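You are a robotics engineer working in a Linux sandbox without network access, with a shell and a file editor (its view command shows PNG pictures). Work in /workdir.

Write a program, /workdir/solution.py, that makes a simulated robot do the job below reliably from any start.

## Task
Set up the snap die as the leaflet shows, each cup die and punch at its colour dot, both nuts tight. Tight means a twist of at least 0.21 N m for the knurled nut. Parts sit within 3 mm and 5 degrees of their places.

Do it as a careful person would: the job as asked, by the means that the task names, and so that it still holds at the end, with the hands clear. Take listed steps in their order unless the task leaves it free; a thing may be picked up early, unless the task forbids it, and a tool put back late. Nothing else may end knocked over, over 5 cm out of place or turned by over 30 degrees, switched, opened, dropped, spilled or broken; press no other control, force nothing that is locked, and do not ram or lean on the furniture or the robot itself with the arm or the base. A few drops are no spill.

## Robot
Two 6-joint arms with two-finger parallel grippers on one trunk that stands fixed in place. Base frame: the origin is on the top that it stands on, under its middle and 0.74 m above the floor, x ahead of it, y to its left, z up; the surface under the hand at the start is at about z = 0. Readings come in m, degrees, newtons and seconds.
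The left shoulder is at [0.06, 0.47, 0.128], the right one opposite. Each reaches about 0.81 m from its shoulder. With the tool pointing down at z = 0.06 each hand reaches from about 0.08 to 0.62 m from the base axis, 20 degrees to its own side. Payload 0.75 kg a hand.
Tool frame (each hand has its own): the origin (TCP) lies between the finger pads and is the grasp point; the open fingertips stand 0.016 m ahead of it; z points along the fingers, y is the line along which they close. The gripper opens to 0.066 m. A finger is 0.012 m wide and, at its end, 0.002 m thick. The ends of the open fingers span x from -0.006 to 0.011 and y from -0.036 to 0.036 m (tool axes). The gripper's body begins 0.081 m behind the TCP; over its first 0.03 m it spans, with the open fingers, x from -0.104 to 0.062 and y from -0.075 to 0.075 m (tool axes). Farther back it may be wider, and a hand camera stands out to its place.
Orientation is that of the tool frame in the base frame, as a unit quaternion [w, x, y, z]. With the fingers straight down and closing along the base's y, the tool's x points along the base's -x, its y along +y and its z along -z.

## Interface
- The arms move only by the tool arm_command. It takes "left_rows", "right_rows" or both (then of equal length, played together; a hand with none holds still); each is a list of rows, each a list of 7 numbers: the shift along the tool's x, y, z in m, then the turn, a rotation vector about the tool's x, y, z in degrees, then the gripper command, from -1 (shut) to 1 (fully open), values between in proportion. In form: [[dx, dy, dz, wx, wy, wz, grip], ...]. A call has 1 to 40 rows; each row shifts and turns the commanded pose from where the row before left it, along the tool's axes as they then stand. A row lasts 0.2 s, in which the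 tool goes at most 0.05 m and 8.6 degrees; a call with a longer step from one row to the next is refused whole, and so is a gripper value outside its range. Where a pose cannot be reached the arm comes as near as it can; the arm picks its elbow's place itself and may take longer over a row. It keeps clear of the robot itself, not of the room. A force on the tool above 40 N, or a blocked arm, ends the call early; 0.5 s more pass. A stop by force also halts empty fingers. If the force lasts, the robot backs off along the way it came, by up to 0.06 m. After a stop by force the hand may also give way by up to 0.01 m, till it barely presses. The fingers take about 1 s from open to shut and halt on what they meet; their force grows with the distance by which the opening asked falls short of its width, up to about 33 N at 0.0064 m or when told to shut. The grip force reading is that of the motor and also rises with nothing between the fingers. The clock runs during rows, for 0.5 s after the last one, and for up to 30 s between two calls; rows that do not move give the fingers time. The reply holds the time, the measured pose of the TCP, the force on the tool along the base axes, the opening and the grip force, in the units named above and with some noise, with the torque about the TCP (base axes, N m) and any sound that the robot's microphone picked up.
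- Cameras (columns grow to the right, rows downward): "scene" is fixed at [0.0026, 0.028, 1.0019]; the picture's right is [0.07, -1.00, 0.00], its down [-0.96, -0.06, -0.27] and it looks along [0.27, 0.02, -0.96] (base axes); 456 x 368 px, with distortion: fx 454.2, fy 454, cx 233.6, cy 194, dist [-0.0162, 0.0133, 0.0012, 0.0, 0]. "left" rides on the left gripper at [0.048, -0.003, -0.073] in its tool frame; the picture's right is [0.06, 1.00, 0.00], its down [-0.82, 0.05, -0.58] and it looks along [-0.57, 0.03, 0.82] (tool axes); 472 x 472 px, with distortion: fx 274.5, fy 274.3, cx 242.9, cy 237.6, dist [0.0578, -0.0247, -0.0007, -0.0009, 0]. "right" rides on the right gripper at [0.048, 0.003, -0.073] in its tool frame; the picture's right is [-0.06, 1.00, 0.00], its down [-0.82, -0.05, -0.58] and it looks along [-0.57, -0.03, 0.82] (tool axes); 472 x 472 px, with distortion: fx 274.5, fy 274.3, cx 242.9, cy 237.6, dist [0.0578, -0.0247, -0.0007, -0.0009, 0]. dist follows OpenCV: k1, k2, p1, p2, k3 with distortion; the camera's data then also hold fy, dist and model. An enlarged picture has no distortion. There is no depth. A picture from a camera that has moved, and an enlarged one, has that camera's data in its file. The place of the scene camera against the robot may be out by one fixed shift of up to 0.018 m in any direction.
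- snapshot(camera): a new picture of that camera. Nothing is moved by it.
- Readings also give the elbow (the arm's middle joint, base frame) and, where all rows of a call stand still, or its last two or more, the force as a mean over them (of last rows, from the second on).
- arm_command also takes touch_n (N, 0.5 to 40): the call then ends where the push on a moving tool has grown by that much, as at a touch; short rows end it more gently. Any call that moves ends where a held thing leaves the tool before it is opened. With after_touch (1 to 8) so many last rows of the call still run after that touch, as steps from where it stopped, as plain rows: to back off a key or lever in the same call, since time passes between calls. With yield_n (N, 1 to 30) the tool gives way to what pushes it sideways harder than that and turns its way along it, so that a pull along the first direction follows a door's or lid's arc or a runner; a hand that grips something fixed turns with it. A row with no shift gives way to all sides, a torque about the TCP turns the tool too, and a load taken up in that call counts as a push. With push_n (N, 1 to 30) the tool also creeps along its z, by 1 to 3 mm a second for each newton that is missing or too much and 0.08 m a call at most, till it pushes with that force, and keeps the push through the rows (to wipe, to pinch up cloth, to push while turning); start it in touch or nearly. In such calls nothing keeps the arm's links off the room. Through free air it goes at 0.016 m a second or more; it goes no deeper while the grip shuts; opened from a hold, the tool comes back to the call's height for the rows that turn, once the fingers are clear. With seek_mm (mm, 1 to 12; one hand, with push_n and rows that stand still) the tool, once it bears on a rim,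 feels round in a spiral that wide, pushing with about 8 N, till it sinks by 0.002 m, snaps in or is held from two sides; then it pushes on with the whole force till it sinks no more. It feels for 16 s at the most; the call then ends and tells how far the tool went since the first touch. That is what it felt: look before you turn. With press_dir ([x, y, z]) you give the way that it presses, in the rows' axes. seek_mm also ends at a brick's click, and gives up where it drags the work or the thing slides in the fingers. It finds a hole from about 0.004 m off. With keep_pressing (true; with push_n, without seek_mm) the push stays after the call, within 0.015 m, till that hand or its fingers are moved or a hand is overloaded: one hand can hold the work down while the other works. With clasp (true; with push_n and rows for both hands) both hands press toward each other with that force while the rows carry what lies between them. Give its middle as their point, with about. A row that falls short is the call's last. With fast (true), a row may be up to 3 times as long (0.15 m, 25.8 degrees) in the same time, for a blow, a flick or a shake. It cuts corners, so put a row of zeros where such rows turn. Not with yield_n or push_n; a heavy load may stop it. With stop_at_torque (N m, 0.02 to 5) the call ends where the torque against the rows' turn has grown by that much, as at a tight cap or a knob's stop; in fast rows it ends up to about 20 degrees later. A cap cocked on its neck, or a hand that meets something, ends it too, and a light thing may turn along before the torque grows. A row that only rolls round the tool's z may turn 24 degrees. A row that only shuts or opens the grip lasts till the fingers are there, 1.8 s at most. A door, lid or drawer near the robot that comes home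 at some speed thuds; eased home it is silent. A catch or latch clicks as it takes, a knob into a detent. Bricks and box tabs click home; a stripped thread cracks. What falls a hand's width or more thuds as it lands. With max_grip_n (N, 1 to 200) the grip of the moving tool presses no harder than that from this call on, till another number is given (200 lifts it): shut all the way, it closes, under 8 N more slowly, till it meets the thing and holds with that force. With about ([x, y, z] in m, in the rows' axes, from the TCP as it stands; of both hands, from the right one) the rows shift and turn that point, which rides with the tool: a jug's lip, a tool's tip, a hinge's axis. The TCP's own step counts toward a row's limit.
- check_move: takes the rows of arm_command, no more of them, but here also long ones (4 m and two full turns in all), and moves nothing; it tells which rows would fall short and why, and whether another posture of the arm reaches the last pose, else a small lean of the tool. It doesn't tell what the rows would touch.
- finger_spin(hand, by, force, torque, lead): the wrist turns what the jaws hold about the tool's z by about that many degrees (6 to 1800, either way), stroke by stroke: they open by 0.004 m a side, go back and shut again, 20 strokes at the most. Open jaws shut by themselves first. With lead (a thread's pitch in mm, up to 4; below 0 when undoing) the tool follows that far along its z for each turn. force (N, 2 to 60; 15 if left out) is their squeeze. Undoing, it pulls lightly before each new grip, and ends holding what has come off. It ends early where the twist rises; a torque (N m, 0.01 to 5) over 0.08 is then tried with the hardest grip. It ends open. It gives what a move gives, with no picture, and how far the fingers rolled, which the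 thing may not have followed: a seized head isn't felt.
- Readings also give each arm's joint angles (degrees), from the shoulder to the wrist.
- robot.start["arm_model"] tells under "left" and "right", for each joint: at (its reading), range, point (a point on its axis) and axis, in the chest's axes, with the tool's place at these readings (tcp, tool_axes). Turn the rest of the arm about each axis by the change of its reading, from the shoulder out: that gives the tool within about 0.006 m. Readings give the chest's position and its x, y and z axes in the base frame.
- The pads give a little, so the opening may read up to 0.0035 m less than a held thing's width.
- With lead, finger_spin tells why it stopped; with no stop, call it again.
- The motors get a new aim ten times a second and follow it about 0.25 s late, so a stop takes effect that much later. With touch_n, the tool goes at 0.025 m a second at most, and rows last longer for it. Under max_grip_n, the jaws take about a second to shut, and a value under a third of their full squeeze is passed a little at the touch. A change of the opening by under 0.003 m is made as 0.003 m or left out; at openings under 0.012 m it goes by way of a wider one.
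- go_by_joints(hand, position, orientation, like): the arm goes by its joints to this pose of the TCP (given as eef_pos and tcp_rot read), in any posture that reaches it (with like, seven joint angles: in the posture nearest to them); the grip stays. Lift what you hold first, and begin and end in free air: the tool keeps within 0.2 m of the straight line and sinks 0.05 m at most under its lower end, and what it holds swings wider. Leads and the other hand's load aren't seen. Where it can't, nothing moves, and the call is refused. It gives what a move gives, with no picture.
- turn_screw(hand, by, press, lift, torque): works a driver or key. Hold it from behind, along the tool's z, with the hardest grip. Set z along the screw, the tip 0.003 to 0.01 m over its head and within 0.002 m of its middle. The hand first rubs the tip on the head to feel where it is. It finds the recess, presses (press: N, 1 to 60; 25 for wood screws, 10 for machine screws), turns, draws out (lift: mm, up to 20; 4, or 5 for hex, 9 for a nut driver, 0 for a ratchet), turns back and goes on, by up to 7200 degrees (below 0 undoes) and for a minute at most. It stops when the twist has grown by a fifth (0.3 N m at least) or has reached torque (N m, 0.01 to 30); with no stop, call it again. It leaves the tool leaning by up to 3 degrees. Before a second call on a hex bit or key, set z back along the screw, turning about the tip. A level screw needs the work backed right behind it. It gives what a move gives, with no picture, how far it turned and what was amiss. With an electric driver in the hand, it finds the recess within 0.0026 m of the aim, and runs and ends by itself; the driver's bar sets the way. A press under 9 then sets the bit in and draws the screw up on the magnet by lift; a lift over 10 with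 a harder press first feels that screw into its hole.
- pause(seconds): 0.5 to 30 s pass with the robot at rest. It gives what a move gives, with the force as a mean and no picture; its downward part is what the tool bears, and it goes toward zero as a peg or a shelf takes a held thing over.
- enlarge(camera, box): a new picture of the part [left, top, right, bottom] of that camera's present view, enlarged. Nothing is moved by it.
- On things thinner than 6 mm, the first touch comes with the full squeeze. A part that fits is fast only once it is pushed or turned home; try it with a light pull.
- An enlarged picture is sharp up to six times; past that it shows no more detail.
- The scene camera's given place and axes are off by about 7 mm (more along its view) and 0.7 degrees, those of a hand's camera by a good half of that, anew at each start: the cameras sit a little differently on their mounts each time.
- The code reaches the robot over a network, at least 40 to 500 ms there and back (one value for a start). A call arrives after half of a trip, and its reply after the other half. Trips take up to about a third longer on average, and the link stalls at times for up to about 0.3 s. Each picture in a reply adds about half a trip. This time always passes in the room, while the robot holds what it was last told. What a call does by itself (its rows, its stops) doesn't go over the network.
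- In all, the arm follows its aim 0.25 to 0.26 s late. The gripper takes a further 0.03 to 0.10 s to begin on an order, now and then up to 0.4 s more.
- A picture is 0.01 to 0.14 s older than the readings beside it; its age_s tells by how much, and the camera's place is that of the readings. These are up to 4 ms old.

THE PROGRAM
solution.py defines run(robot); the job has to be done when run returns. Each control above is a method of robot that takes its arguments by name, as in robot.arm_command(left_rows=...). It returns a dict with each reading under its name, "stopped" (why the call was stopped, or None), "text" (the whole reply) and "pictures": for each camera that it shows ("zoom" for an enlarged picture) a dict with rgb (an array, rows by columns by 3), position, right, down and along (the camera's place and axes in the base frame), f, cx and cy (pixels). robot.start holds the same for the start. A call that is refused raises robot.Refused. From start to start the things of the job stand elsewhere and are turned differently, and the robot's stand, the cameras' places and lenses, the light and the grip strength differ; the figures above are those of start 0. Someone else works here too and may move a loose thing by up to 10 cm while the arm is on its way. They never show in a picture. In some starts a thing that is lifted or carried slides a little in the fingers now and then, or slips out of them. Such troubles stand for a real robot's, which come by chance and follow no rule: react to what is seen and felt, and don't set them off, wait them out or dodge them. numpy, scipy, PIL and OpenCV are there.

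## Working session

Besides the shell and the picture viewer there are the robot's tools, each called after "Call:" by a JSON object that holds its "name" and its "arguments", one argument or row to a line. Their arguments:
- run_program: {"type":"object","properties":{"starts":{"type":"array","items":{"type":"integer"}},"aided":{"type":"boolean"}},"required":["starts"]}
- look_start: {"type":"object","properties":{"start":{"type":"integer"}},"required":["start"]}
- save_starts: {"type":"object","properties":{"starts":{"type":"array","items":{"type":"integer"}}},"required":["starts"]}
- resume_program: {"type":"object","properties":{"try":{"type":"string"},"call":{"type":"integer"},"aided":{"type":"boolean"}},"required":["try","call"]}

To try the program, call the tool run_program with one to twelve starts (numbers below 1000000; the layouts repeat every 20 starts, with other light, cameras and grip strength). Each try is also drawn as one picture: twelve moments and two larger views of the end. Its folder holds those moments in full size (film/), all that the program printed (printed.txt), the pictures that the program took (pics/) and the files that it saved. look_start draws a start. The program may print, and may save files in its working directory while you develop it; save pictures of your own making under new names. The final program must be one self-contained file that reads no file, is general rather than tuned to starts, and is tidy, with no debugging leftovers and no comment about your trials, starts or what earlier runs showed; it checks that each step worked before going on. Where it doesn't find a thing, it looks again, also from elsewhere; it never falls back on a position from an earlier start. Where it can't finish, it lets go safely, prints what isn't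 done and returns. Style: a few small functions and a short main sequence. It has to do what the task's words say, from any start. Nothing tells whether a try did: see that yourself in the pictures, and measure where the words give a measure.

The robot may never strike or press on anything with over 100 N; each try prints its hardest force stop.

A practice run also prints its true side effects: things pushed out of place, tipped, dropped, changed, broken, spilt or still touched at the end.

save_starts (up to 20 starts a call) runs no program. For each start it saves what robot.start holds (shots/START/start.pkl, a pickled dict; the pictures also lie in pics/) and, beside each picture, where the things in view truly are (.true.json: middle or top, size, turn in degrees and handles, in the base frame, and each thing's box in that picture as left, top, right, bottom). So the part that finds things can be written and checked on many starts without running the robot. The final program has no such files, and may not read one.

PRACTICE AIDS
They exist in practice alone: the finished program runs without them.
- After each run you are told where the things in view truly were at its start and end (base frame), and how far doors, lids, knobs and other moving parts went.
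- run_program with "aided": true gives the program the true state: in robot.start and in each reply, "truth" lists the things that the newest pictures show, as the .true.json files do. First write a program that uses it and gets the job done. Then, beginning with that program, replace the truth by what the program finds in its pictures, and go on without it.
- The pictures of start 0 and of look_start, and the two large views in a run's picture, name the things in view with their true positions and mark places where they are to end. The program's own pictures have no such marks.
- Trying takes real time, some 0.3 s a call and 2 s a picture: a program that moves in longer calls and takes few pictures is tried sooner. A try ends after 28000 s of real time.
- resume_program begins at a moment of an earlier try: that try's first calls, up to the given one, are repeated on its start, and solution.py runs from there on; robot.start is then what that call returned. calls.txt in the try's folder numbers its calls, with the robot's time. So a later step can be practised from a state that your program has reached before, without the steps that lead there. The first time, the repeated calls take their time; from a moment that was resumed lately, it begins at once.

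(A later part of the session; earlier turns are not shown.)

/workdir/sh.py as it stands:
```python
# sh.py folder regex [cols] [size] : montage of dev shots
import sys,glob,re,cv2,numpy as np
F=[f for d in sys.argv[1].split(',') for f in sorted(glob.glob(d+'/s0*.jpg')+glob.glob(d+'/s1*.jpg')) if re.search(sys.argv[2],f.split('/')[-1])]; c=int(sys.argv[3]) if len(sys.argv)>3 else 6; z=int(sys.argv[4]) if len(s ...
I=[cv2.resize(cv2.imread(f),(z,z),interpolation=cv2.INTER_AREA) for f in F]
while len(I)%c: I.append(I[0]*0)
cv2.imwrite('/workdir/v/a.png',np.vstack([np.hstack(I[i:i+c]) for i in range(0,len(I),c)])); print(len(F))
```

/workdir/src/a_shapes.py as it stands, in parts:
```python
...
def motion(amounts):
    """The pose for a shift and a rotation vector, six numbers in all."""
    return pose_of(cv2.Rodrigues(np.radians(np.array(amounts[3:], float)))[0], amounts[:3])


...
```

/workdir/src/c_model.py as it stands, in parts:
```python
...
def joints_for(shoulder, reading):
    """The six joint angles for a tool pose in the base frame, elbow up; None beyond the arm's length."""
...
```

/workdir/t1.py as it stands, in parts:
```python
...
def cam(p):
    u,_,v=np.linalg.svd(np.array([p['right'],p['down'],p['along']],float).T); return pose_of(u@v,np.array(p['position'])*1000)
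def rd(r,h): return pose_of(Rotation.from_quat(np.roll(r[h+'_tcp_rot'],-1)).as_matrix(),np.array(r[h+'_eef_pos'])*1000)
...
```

```bash
cd /workdir; grep -v learn runs/011_start5/log.txt | cut -c1-250 | head -120; python sh.py runs/011_start5 's00|s01[0-5]' 8 230
```

```text
38/73 find punch plate 0.89 E(0.8 1.1 -0.3) t4:4
38/73 find edge guide 0.97 E(-0.3 -0.2 -1.3) t91:0
38/73 find spring 0.77 E(-0.4 -0.6 0.4) t1:0
38/73 find spring 0.68 E(-0.3 0.4 1.2) t1:0
38/73 find red punch 0.92 E(0.9 -0.3 -1.7) t1:0
38/73 find yellow punch 0.81 E(-0.0 -0.6 -0.4) t1:0
38/73 find green punch 0.68 E(1.8 1.4 -2.4) t0:0
38/73 find nut 0.77 E(1.1 -0.4 -1.3) t3:0
38/73 find nut 0.75 E(1.1 1.9 -0.3) t1:0
38/73 find red cup die 0.73 E(0.7 0.0 -2.8) t2:0
38/73 find yellow cup die 0.73 E(-0.1 0.0 -0.1) t4:0
38/73 find green cup die 0.39 E(0.1 1.8 -3.0) t6:0
38/73 == red cup die [-34.1 305.1 24.2]
41/110 inspect 0.86 0.80 E(-0.3 -1.1 -2.5) t3:0
41/110 move left True 0.25 [-34.9 303.6 39.4] [-0.1 -0.0 -1.0 39.4] [-7.5 32.7 51.0]
45/115 track 0.88 E(-0.4 0.0 -1.0) t0:0
48/120 grasp [0.4 1.1 0.4 -0.1 -0.3 -0.1]
50/123 lifted 18.20 [6.4 0.0 30.0]
53/130 inhand 0.79 21.72 [0.7 0.0 -0.8 0.2 -0.5 -0.0]
53/130 die 0.62 54.21 [-0.1 -0.1 -0.7 -0.1 0.1 -0.0]
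53/130 lineup [-2.1 -0.1 -0.7 0.4 0.3 0.1] E(0.0 -0.8 -0.8) t1:1
55/132 inhand 0.80 21.98 [0.1 0.0 -0.3 0.2 -0.2 -0.0]
55/132 die 0.56 45.51 [0.2 0.1 -0.2 -0.1 0.4 0.0]
55/132 lineup [-0.3 0.8 -0.1 0.4 -0.8 -0.0] E(0.5 -0.7 -0.4) t1:1
57/134 inhand 0.78 21.28 [0.1 0.0 -0.2 0.1 -0.2 -0.0]
57/134 die 0.62 55.24 [-0.0 -0.1 -0.5 -0.2 0.1 0.1]
57/134 lineup [1.4 0.3 1.5 0.1 0.2 0.1] E(0.5 -0.3 -1.0) t0:1
59/137 inhand 0.76 20.66 [0.1 -0.0 -0.0 0.2 0.2 -0.0]
59/137 die 0.60 50.11 [-0.1 -0.3 -0.2 -0.1 0.4 -0.0]
59/137 lineup [-0.8 -0.6 -1.5 -0.3 -0.3 -0.0] E(-0.1 -0.5 -0.0) t0:1
61/139 inhand 0.69 18.40 [-0.1 0.0 0.2 0.1 -0.1 -0.0]
61/139 die 0.59 46.24 [0.0 -0.3 -0.0 -0.1 0.5 0.1]
61/139 lineup [-0.5 -1.5 4.5 -0.3 -0.3 -0.1] E(0.6 -0.5 -1.0) t0:1
63/141 inhand 0.73 20.05 [0.1 -0.0 -0.2 0.0 -0.2 -0.0]
63/141 die 0.64 58.38 [-0.3 -0.2 -0.6 -0.2 0.1 0.0]
63/141 lineup [0.8 0.3 2.1 0.0 0.1 0.4] E(0.2 -0.3 -0.6) t0:1
64/143 lower 15 stopped in row 4 (left hand): the force on the tool changed by as much as was asked; the commanded pose now lies on the row's line, as far along as the tool got [-9.3 33.6 25.9] [-1.6 0.1 -1.3]
69/148 die 0.64 156.89 [-0.3 -0.3 -0.6 -0.1 0.1 0.0]
69/148 seated 0.78 0.81 [0.3 -0.9 -2.1 -0.8 -0.0 0.0] E(0.0 0.0 -0.5) t0:0
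69/148 == yellow cup die [-100.3 173.8 26.9]
71/152 inspect 0.80 0.74 E(-0.7 -1.2 -1.9) t1:0
71/152 move left True 0.40 [-100.6 173.6 40.3] [-0.3 -0.0 -1.0 40.3] [-8.1 0.2 52.2]
75/158 track 0.77 E(-0.8 -0.3 -1.1) t0:0
78/163 grasp [1.1 0.7 -0.4 0.1 -0.1 0.1]
80/166 lifted 18.50 [9.4 0.0 31.2]
83/172 inhand 0.77 24.17 [-0.3 -0.1 0.6 0.4 -0.3 -0.1]
83/172 die 0.74 77.78 [-0.2 -0.2 -0.8 -0.2 0.0 -0.1]
83/172 lineup [-2.0 1.0 0.6 0.2 0.1 0.2] E(1.0 -2.0 -2.1) t0:1
85/174 inhand 0.78 19.85 [1.0 -0.1 -3.0 0.2 -1.3 -0.1]
85/174 die 0.66 66.10 [-0.2 -0.4 -0.5 -0.2 0.1 -0.0]
85/174 lineup [0.3 -2.9 3.6 1.1 0.1 0.2] E(-0.3 0.1 -0.1) t1:1
87/177 inhand 0.80 25.13 [-0.1 0.1 0.2 0.1 0.3 -0.0]
87/177 die 0.71 74.72 [-0.1 -0.3 -0.6 -0.2 0.0 -0.1]
87/177 lineup [-0.2 1.1 -5.2 0.3 -0.3 -0.1] E(0.3 -0.1 -0.3) t0:2
89/179 inhand 0.83 26.43 [0.0 -0.0 -0.1 0.1 0.0 -0.0]
89/179 die 0.68 71.51 [-0.3 -0.3 -0.6 -0.1 0.1 -0.1]
89/179 lineup [0.1 -0.1 -0.2 -0.2 0.1 -0.1] E(-0.1 0.0 -0.3) t0:2
90/181 lower 15 None [-9.7 0.6 20.6] [0.7 -1.3 0.8]
95/186 die 0.67 143.15 [-0.3 -0.6 -0.5 -0.1 0.0 0.0]
95/186 seated 0.78 0.82 [0.0 -1.1 -0.5 -1.6 0.2 0.0] E(0.0 0.0 -0.5) t0:0
110/213 find green cup die 0.57 E(0.1 1.8 -3.2) t6:0
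110/213 == green cup die [-33.5 359.7 23.8]
112/219 inspect 0.67 0.61 E(1.2 0.7 -3.2) t5:0
112/219 move left True 0.78 [-33.8 358.8 40.5] [-0.3 -0.0 -1.0 40.5] [-8.1 -33.8 52.2]
116/227 track 0.86 E(-1.1 1.4 -0.8) t0:0
119/232 grasp [0.8 0.4 0.1 0.3 -0.1 -0.1]
121/236 lifted 18.00 [7.3 0.0 31.3]
124/243 inhand 0.43 8.90 [-2.4 0.0 -0.1 -0.3 -1.8 0.1]
124/243 die 0.77 74.48 [-0.2 -0.3 -0.7 -0.1 0.1 0.0]
124/243 lineup [-4.3 4.3 -7.0 1.9 1.4 0.2] E(1.0 -1.9 9.4) t2:1
125/245   >> stopped in row 3 (left hand): the held thing left the tool; the commanded pose is now the measured one stopped in row 3 (left hand): the held thing left the tool; the commanded pose is now the measured one
127/248 == green cup die [-2.6 -28.6 61.6]
130/255 inspect 0.41 0.00 E(-22.2 -20.6 -11.7) t1:0
132/260 inspect 0.38 0.00 E(-12.7 -44.1 -11.8) t1:0
134/264 inspect 0.17 0.00 E(-15.4 -28.9 -12.0) t0:0
149/290 find green cup die 0.66 E(5.7 -10.8 0.1) t99:90
149/290 == green cup die [87.2 -68.1 18.3]
151/302 inspect 0.75 0.69 E(-1.3 -0.7 1.8) t89:90
151/302 move right True 3.46 [85.5 -73.3 35.6] [-0.7 -0.2 -0.7 35.6] [2.4 -35.8 47.9]
155/318 track 0.34 E(-0.2 -0.1 -0.4) t89:90
159/325 grasp [-0.3 -0.9 -0.2 -0.3 0.1 -0.3]
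161/328 lifted 18.20 [-6.1 0.7 26.8]
164/336 inhand 0.74 13.52 [-0.1 -0.2 -1.3 0.1 10.6 0.1]
164/336 die 0.73 86.65 [0.4 0.1 -0.1 -0.0 0.1 0.0]
164/336 lineup [4.7 -1.2 -1.0 -1.7 -10.5 -0.2] E(0.6 0.9 0.3) t11:1
166/339 inhand 0.95 20.70 [1.0 -0.5 0.3 -0.1 -10.9 -0.1]
166/339 die 0.74 85.87 [0.3 0.1 -0.2 0.1 0.0 -0.0]
166/339 lineup [3.1 -2.1 2.6 1.6 9.3 -0.1] E(-0.1 0.5 0.7) t9:10
168/341 inhand 0.91 24.58 [-0.6 -0.1 1.6 -0.1 -5.1 -0.1]
168/341 die 0.69 101.17 [0.5 0.1 0.1 0.0 0.0 -0.0]
168/341 lineup [-6.5 3.0 -2.6 0.6 6.5 0.2] E(0.1 0.2 -1.0) t7:2
170/343 inhand 0.93 20.74 [-2.3 -0.1 3.5 -0.0 -1.3 -0.1]
170/343 die 0.77 94.40 [0.6 -0.1 0.0 0.0 0.1 0.1]
170/343 lineup [2.4 1.6 5.7 0.6 0.6 -0.4] E(-1.6 0.5 -5.2) t1:5
172/345 inhand 0.92 24.52 [0.2 -0.0 -0.2 -0.0 0.2 -0.0]
172/345 die 0.74 90.61 [0.4 -0.1 -0.2 0.0 0.1 0.1]
172/345 lineup [0.9 0.4 0.8 0.2 -0.4 -0.1] E(-1.8 0.6 -5.3) t0:6
174/348 inhand 0.92 24.44 [-0.1 0.0 0.1 -0.1 -0.1 -0.1]
174/348 die 0.74 95.14 [0.5 -0.1 -0.3 -0.0 0.2 0.1]
174/348 lineup [-0.9 -0.9 2.8 -0.2 0.3 -0.0] E(-1.1 -0.1 -5.3) t0:6
175/350 lower 15 None [-3.5 -32.0 25.4] [0.1 -0.7 6.6]
180/355 die 0.69 89.82 [0.5 0.1 -0.3 0.1 0.1 0.1]
180/355 seated 0.19 0.05 [0.0 -0.0 -2.5 0.2 -0.8 0.0] E(5.0 1.0 -5.5) t0:40
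180/355 NOT SEATED
180/355 == edge guide [-160.3 -92.2 5.7]
182/366 inspect 1.09 1.03 E(-0.0 -0.7 -0.8) t91:0
182/366 move right False 10.97 [-159.6 -82.3 16.9] [0.7 0.0 -0.7 16.9] [-104.9 4.1 75.6]
186/378 track 1.05 E(-0.4 -0.7 -0.7) t93:0
190/385 grasp [0.2 -0.2 -0.2 0.1 0.3 0.4]
192/388 lifted 13.50 [0.2 7.4 15.3]
194/394 inhand 0.81 33.34 [-0.0 -0.3 -1.0 0.1 -0.0 -0.5]
196/397 inhand 0.87 53.32 [0.2 0.1 -0.0 -1.0 -0.4 -1.0]
198/400 lower 5.96 None [-94.6 5.9 61.9] [-0.6 2.4 0.1]
200/403 == edge guide [-99.5 0.9 61.9]
202/417 inspect 1.15 1.09 E(0.0 -0.6 1.2) t90:90
202/417 move right False 5.68 [-107.6 -6.2 71.4] [0.7 0.0 -0.7 71.4] [-86.4 -135.0 31.2]
205/427 track 0.37 E(-0.1 0.3 -0.5) t90:90
208/432 grasp [0.4 -0.1 0.2 0.1 -0.1 -0.2]
210/435 lifted 13.50 [5.8 -0.0 20.2]
212/443 inhand 0.58 17.44 [-2.1 0.6 -1.9 -0.2 -0.0 -0.2]
37
```

View /workdir/v/a.png

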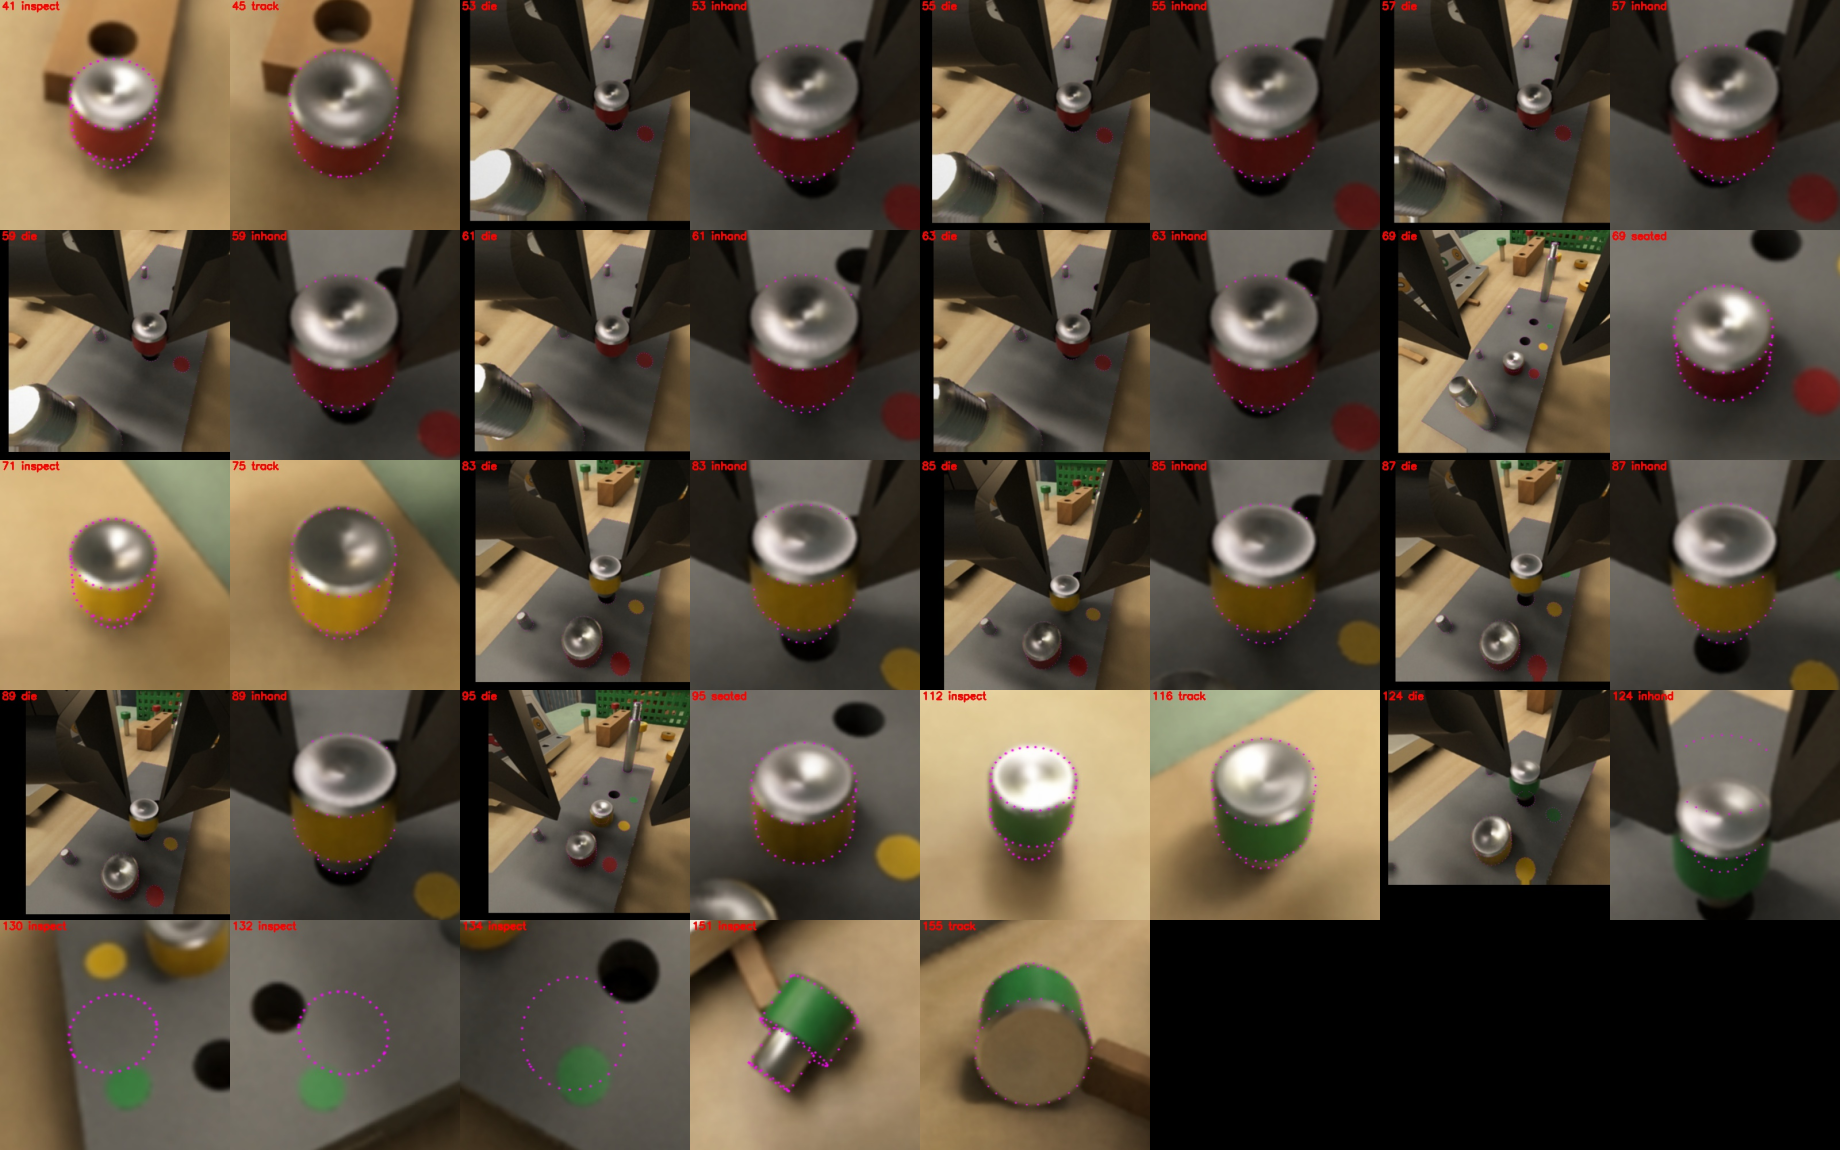

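```bash
cd /workdir; cat > t8.py <<'E'
from t1 import *
np.set_printoptions(precision=2,suppress=True,linewidth=200)
def series(run,h):
    start,calls=pickle.load(open(run+'/calls.pkl','rb')); sh=np.array([60,470*(1 if h=='left' else -1),128.]); C=rd(start,h); out=[]; given=inv(rd(start,h))@cam(start['pictures'][h])
    for i,(n,k,r) in enumerate(calls):
        if n=='snapshot' and k['camera']==h and out: out[-1]['pic']=joints_for(sh,cam(r['pictures'][h])@inv(given))
        if n!='arm_command' or h+'_rows' not in k: continue
        Q=[joints_for(sh,C)]
        for row in k[h+'_rows']: C=C@motion(np.r_[np.array(row[:3])*1000,row[3:6]]); Q.append(joints_for(sh,C))
        M=rd(r,h); out.append(dict(i=i+1,Q=Q,C=C,M=M,q=joints_for(sh,M),stop=r['stopped'],sh=sh,t=r['time_s']))
        if r['stopped']: break
    return out
if __name__=='__main__':
    S=series('runs/011_start5','left')
    for e in S:
        Q=np.array(e['Q']); d=np.diff(Q,axis=0); last=[]
        for j in range(6):
            s=0
            for x in d[::-1,j]:
                if s*x<-1e-4: break
                s+=x
            last.append(s)
        print(e['i'],'last',np.array(last).round(1),'err',Q[-1]-e['q'],'xyz',(e['M']-e['C'])[:3,3].round(1),'creep',(e['pic']-e['q']) if 'pic' in e else '')
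E
python t8.py; python sh.py runs/011_start5 's01(6[4-9]|7).*inhand|s01[89]|s020' 7 260
```

```text
2 last [ -8.8   3.6  15.9   0.1 -20.1  46.1] err [ 0.11  0.64  0.37 -0.32 -0.26  0.45] xyz [0.1 0.5 6.4] creep [ 0.06  0.21 -0.24  0.08  0.06  0.12]
4 last [  3.9  27.6 -33.5  -0.4   6.7  79.4] err [ 0.15  0.2  -0.06 -0.17 -0.11  0.15] xyz [-1.   0.1  1.5] creep [-0.14  0.61 -1.04  0.19  0.29 -0.13]
6 last [ -5.5 -11.   19.5  -2.6 -18.2 -53.7] err [-0.21 -1.57 -0.05 -0.3   0.11 -0.48] xyz [  2.8   1.  -14.2] creep [ 0.03  0.45 -0.77  0.14  0.37 -0.02]
8 last [  2.8  14.2 -26.6  -4.   26.1 -69.5] err [ 0.25  0.34 -0.18 -0.52  0.06 -0.3 ] xyz [-0.7  0.2  1.9] creep [ 0.03  0.21 -0.39 -0.    0.28 -0.01]
10 last [-11.2 -20.7  26.3  -5.8  -4.9 -21.1] err [-0.03 -1.64  0.65 -0.5  -0.51 -0.08] xyz [ 2.8 -1.7 -9.3] creep [-0.   -0.    0.04 -0.02 -0.03  0.01]
12 last [ -4.8 -16.8  28.8  20.4  -5.   95.9] err [-0.09 -1.1   0.23 -0.06 -0.11  0.42] xyz [ 1.1 -1.2 -5. ] creep [ 0.04  0.41 -0.46  0.24  0.14  0.08]
14 last [ 35.7  13.1 -16.6  -1.3   4.7  -3.2] err [-0.02  0.37 -0.08  0.08 -0.09 -0.32] xyz [-0.8  0.4  2.1] creep [-0.03  0.31 -0.45  0.15  0.15 -0.03]
16 last [ -8.6 -12.8  17.6 -12.2 -11.1 -68.1] err [-0.03 -1.12  0.43 -0.23 -0.04 -0.3 ] xyz [ 2.5 -1.1 -4.6] creep [-0.01  0.09 -0.12  0.01  0.11 -0.06]
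18 last [  1.4 -14.8  15.7  -6.5  -2.1 -17.2] err [-0.03 -0.73  0.22 -0.05  0.05 -0.49] xyz [ 1.5 -1.  -2.3] creep [ 0.02 -0.06  0.05 -0.04  0.01  0.04]
20 last [  3.2 -12.7   4.   13.6   2.6  50.4] err [ 0.01 -0.51  0.23  0.23  0.37  0.15] xyz [ 1.6 -2.5 -0.8] creep 
40 last [ -0.   17.    9.6  -8.5 -29.2  62.2] err [-0.09  0.87  0.37  0.09 -0.48 -0.22] xyz [ 1.1 -0.7  5.9] creep [-0.09  0.32 -0.3   0.17 -0.1  -0.16]
42 last [-6.5  5.7 -2.8  1.9 -4.4 -7.3] err [-0.55  0.64 -0.3   0.58 -0.39 -0.84] xyz [-1.   2.5  2. ] creep 
43 last [-0.7  1.6  1.3 -1.7 -2.9 -1.7] err [-0.17  0.7   0.3  -0.23 -0.21 -0.02] xyz [ 2.5 -0.2  5.1] creep 
44 last [-0.7  1.6  1.3 -1.7 -2.9 -1.6] err [-0.26  0.45  0.47 -0.12 -0.17 -0.39] xyz [ 3.4 -0.8  4.5] creep [-0.08  0.29 -0.34  0.09  0.09 -0.11]
46 last [-0.7  1.7  1.3 -1.8 -3.  -1.6] err [-0.39  0.58  0.49  0.14 -0.42 -0.69] xyz [ 3.1 -0.6  5.2] creep 
47 last [-0.7  1.7  1.3 -1.8 -3.  -1.6] err [-0.31  0.85  0.18  0.2  -0.05 -0.68] xyz [ 2.5 -0.6  5.4] creep 
48 last [ 0.1  2.1  0.8 -0.3 -2.6  0.5] err [-0.14  0.6   0.44  0.25 -0.31 -0.45] xyz [ 2.3 -1.9  5. ] creep 
49 last [0. 0. 0. 0. 0. 0.] err [-0.08  0.53  0.33  0.1  -0.12 -0.31] xyz [ 2.2 -1.7  4.2] creep 
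50 last [ 0.  -3.8 -2.6  0.7  6.3 -1.1] err [ 0.01 -1.11 -0.45  0.19  0.48 -0.63] xyz [-2.3  1.4 -7.8] creep 
51 last [-21.3   1.4  12.8  -0.1 -14.1   0.4] err [-0.13  0.11  0.72 -0.15 -0.54  0.07] xyz [ 2.1 -0.3  4.8] creep 
52 last [-0.7  1.3  3.  -1.5 -3.1 -2. ] err [-0.12  0.24  0.61 -0.52 -0.46 -0.03] xyz [ 3.2 -0.   5.4] creep [ 0.01  0.34 -0.64  0.19  0.36 -0.13]
54 last [-0.7  0.7  1.5 -1.5 -2.2 -2. ] err [-0.22  0.09  0.76 -0.24 -0.41 -0.19] xyz [ 3.6 -0.7  4.8] creep [ 0.04  0.42 -0.75  0.09  0.38 -0.06]
56 last [-0.7  0.7  1.5 -1.5 -2.2 -2. ] err [-0.06 -0.03  0.7  -0.46 -0.38 -0.14] xyz [ 2.7 -0.8  3.4] creep [ 0.02  0.46 -0.85 -0.01  0.53 -0.12]
58 last [-0.7  0.7  1.5 -1.5 -2.2 -2. ] err [-0.1  -0.1   1.08 -0.47 -0.81  0.03] xyz [ 3.2 -0.7  4.6] creep [ 0.03  0.34 -0.61  0.18  0.29 -0.06]
60 last [-0.7  0.7  1.5 -1.5 -2.2 -2. ] err [-0.2  -0.27  0.54 -0.55 -0.42  0.05] xyz [3.6 1.  0.3] creep [ 0.06  0.46 -0.79  0.08  0.44  0.03]
62 last [-0.7  0.7  1.5 -1.5 -2.2 -2. ] err [-0.16 -0.64  0.86 -0.41 -0.66 -0.31] xyz [ 3.1  0.4 -1.6] creep [ 0.08  0.42 -0.75  0.05  0.42  0.06]
64 last [-0.   0.9  1.4 -0.  -2.3  0. ] err [-0.22 -0.    1.26 -0.44 -1.19 -0.28] xyz [ 4.  -0.1  6.4] creep 
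14
```

View /workdir/v/a.png

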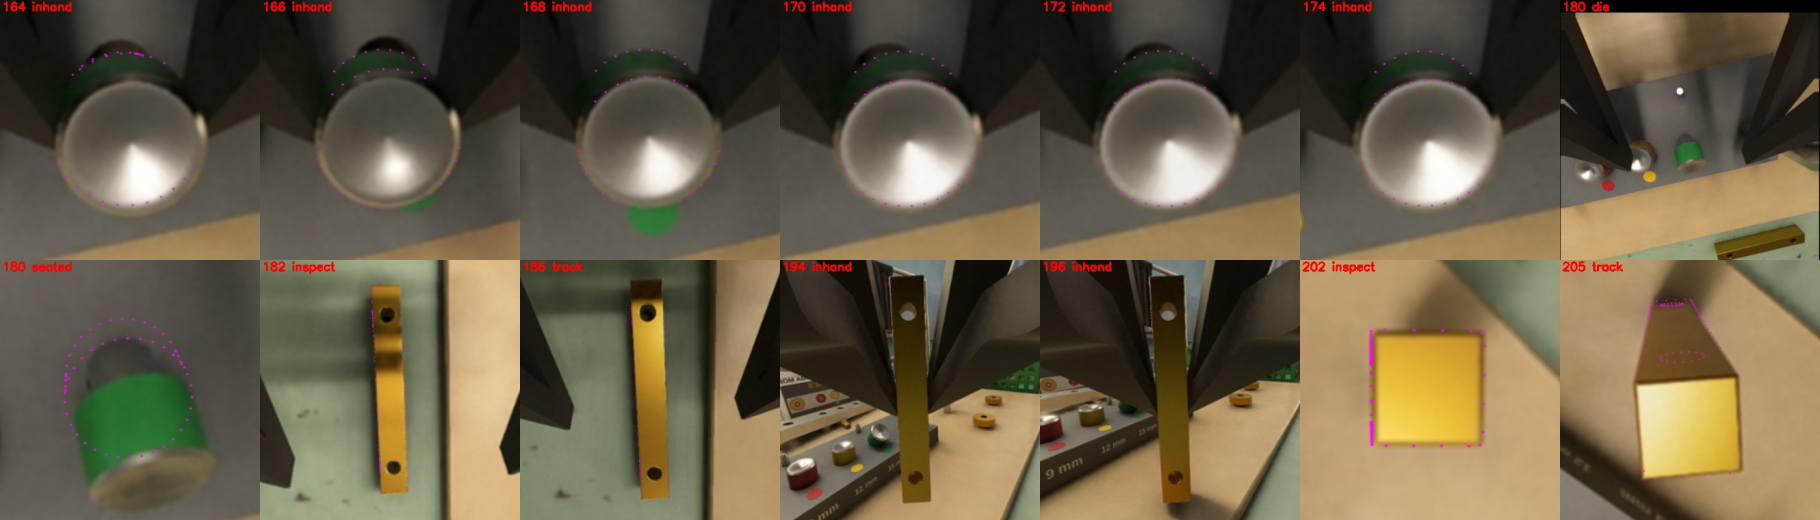

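```bash
cd /workdir && ls && wc -l src/*.py && cat src/a_shapes.py
```

```text
T5.pkl
build.py
cal.pkl
dev.py
ds.pkl
dv.py
e2.py
e3.py
e4.py
e5.py
efit.py
g1.py
g2.py
g3.py
g3.txt
g4.py
g5.py
g6.py
mont.py
o1
o2
pics
replay.py
runs
sh.py
shots
show.py
solution.py
src
start0
t1.py
t2.py
t3.py
t4.py
t5.py
t6.py
t7.py
t8.py
tr.py
truth.pkl
v
xlib.py
  203 src/a_shapes.py
  211 src/b_view.py
   82 src/c_model.py
  103 src/d_find.py
  158 src/e_arm.py
  116 src/f_plan.py
  125 src/g_bench.py
  269 src/h_job.py
 1267 total
"""Sets up the snap die: cup dies, edge guide, springs, punch plate, punches and nuts.

Lengths are in mm and angles in degrees. The world frame lies on the table under the middle of
the bolster, x away from the robot, y to its left. A pose is a 4 x 4 matrix.
"""
from collections import namedtuple
from itertools import combinations, permutations, product

import cv2
import numpy as np
from numpy.linalg import inv, norm
from scipy.optimize import least_squares
from scipy.spatial.transform import Rotation


# ---------------------------------------------------------------- poses

def pose_of(axes, place):
    pose = np.eye(4)
    pose[:3, :3], pose[:3, 3] = axes, place
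    return pose


def motion(amounts):
    """The pose for a shift and a rotation vector, six numbers in all."""
    return pose_of(cv2.Rodrigues(np.radians(np.array(amounts[3:], float)))[0], amounts[:3])


def amounts_of(pose):
    return np.r_[pose[:3, 3], Rotation.from_matrix(pose[:3, :3]).as_rotvec(degrees=True)]


def shift(x=0, y=0, z=0):
    return pose_of(np.eye(3), (x, y, z))


def turn(x=0, y=0, z=0):
    return motion((0, 0, 0, x, y, z))


def apply(pose, points):
    return np.asarray(points, float) @ pose[:3, :3].T + pose[:3, 3]


def gap(pose, goal):
    """The shift and the turn, along the world's axes, that bring pose to goal."""
    return amounts_of(pose_of(goal[:3, :3] @ pose[:3, :3].T, goal[:3, 3] - pose[:3, 3]))


def moved(pose, amounts):
    return pose_of(motion(amounts)[:3, :3] @ pose[:3, :3], pose[:3, 3] + amounts[:3])


def slant(pose):
    """The angle between the pose's z and the vertical."""
    return np.degrees(np.arccos(np.clip(pose[2, 2], -1, 1)))


def hand_pose(place, heading, lean=0):
    """Fingers down, the camera looking along heading, the tips leaning that way by lean."""
    return shift(*place) @ turn(z=heading) @ turn(y=180 - lean)


# ---------------------------------------------------------------- shapes

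class Solid:
    """An upright cylinder (one radius) or box (two half widths). A flat one is a hole or a mark."""

    def __init__(self, paint, size, bottom, top=None, x=0, y=0):
        top = bottom if top is None else top
        self.paint, self.round, self.flat = paint, np.isscalar(size), top == bottom
        self.middle = np.array([x, y, (bottom + top) / 2])
        self.half = np.r_[np.ones(2) * size, max((top - bottom) / 2, .05)]

    def outline(self, eye):
        """Points on the edges that could show from eye, and the edges' directions."""
        wide, long, high = self.half
        lines, pieces = [], []
        if self.round:
            angle = np.linspace(0, 2 * np.pi, int(8 + 2.4 * wide), endpoint=False)
            ring = np.c_[np.cos(angle), np.sin(angle), 0 * angle]
            pieces = [(wide * ring + (0, 0, z), np.cross(ring, (0, 0, 1)))
                      for z in ([0] if self.flat else [high, -high])]
            x, y, _ = eye - self.middle
            spread = np.arccos(min(1, wide / max(np.hypot(x, y), 1e-6)))
            if spread > 0 and high > 1:
                lines = [(np.array([wide * np.cos(a), wide * np.sin(a), 0]), 2)
                         for a in np.arctan2(y, x) + np.array([spread, -spread])]
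        else:
            lines = [(np.roll((0, a, b), axis) * self.half, axis)
                     for axis, a, b in product(range(3), (1, -1), (1, -1))]
        for middle, axis in lines:
            count = int(max(2, min(self.half[axis] * .7, 10 + self.half[axis] * .2)))
            along = np.tile(np.eye(3)[axis], (count, 1))
            steps = (np.arange(count)[:, None] + .5) / count * 2 - 1
            pieces.append((middle + along * steps * self.half[axis], along))
        return self.middle + np.vstack([p for p, _ in pieces]), np.vstack([d for _, d in pieces])

    def entry(self, eye, rays, margin=0):
        """How many ray lengths from eye each ray enters the solid; infinite where it misses."""
        start, half = eye - self.middle, self.half + margin
        with np.errstate(divide="ignore", invalid="ignore"):
            one, two = (-half - start) / rays, (half - start) / rays
            near, far = np.minimum(one, two), np.maximum(one, two)
            if self.round:
                a, b = (rays[:, :2] ** 2).sum(1), rays[:, :2] @ start[:2]
                root = np.sqrt(b * b - a * (start[:2] @ start[:2] - half[0] ** 2))
                near[:, 0], far[:, 0] = (-b - root) / a, (-b + root) / a
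            near, far = near.max(1), far.min(1)
            return np.where((near < far) & (near > 0), near, np.inf)

    def distance(self, points):
        offset = np.abs(points - self.middle)
        if self.round:
            offset[..., 0], offset[..., 1] = np.hypot(offset[..., 0], offset[..., 1]), 0
        offset -= self.half
        return norm(np.maximum(offset, 0), axis=-1) + np.minimum(offset.max(-1), 0)

    def corners(self):
        return self.middle + self.half * np.array(list(product((1, -1), repeat=3)))

    def shifted(self, place):
        x, y, z = self.middle + place
        high = 0 if self.flat else self.half[2]
        return Solid(self.paint, self.half[0] if self.round else self.half[:2], z - high, z + high, x, y)


def holes(radius, heights, places, x=0):
    return [Solid("dark", radius, z, x=x, y=y) for z in heights for y in places]


BOARD_TOP, BOLSTER_TOP, PLATE_TOP, POST_TOP = 9, 31, 92, 106
DIE_X, DOT_X, PIN_X = -8, -29, 28
DIE_YS, POST_YS, PIN_YS = (34, 0, -34), (85, -85), (38, -38)

BOLSTER = ([Solid("grey", (40, 105), BOARD_TOP, BOLSTER_TOP)]
           + holes(6.3, [BOLSTER_TOP], DIE_YS, DIE_X)
           + [Solid("dot", 5, BOLSTER_TOP, x=DOT_X, y=y) for y in DIE_YS]
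           + [Solid("steel", 3, BOLSTER_TOP, 42, PIN_X, y) for y in PIN_YS]
           + [Solid("steel", 6, BOLSTER_TOP, PLATE_TOP, DIE_X, y) for y in POST_YS]
           + [Solid("steel", 4, PLATE_TOP, POST_TOP - .5, DIE_X, y) for y in POST_YS])


BOARD = Solid("wood", (160, 390), 0, BOARD_TOP, x=30)
HOLDERS = ([Solid("wood", (15, 71), BOARD_TOP, 23, -30, 225), Solid("wood", (15, 75), BOARD_TOP, 49, 70, -260)]
           + [Solid("wood", (25, 4), BOARD_TOP, 17, 120, y) for y in (60, -60)]
           + [Solid("wood", 5, BOARD_TOP, 19, 70, y) for y in (220, 300)])
SURROUNDINGS = [([Solid("leaflet", (100, 285), 0, 300, x=100)], shift(197) @ turn(y=28)),
                ([Solid("basket", (170, 130), 0, 100, 45, -538)], np.eye(4))]


def solids_of(kind, colour):
    """A part standing on the origin, a bar lying along y. The first solid is the one to grip."""
    return {
        "cup die": [Solid(colour, 10, 11, 24), Solid("steel", 6, .5, 11), Solid("lid", 9.8, 24.2)],
        "punch": [Solid(colour, 11, 39, 49), Solid("steel", 6, .5, 39), Solid("lid", 4, 50.2)],
        "spring": [Solid(colour, 9.9, .5, 44.5)] + holes(6.8, (.4, 44.6), [0]),
        "nut": [Solid(colour, 14.2, 4, 14), Solid(colour, 8, 0, 4)] + holes(4.45, (0, 14), [0]),
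        "edge guide": [Solid(colour, (7, 52), 0, 14)] + holes(3.65, (0, 14), PIN_YS),
        "punch plate": [Solid("steel", (18, 102), 0, 16)] + holes(6.5, (0, 16), DIE_YS + POST_YS),
    }[kind]


def lowest_point(solids, pose):
    up = pose[2, :3]
    return pose[2, 3] + min(solid.middle @ up - solid.half[2] * abs(up[2]) - (
        solid.half[0] * norm(up[:2]) if solid.round else solid.half[:2] @ abs(up[:2])) for solid in solids)


def floor_under(place):
    return BOARD_TOP if BOARD.distance(np.r_[place[:2], 5.]) < 0 else 0


class Part:
    """A loose part of the kit; its pose is None until it has been seen."""

    #        height of the grip on it, of its foot when seated, where its foot meets the seat, where it is caught
    LEVELS = {"cup die": (17.5, 20, BOLSTER_TOP, 27), "edge guide": (7.5, BOLSTER_TOP, 43, 38),
              "spring": (30, BOLSTER_TOP, POST_TOP, 86), "punch plate": (8, 76, POST_TOP, 86),
              "punch": (44.5, 53, PLATE_TOP, 84), "nut": (9, PLATE_TOP, POST_TOP, 105)}

    def __init__(self, kind, colour):
        self.kind, self.colour, self.pose = kind, colour, None
        self.name = f"{colour} {kind}" if kind in ("cup die", "punch") else kind
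        self.grip_level, self.seat_level, self.entry_level, self.caught_level = self.LEVELS[kind]
        self.solids = solids_of(kind, colour)
        self.body = self.solids[0]
        self.width = 2 * self.body.half[0]
        self.points = np.vstack([solid.outline(solid.middle)[0][::3] for solid in self.solids if not solid.flat])

    def middle(self, pose=None):
        return apply(self.pose if pose is None else pose, self.body.middle)

    def attitudes(self):
        """The ways in which a round part can come to rest."""
        lying = {"cup die": 90, "punch": 83, "spring": 90, "nut": 35}[self.kind]
        standing = [0] if self.kind == "spring" else [0, 180]
        return [turn(y=tilt) for tilt in standing] + [turn(z=yaw) @ turn(y=lying) for yaw in range(0, 360, 20)]

    def tilted(self, pose, x=0, y=0):
        return pose @ shift(*self.body.middle) @ turn(x, y) @ shift(*-self.body.middle)
```

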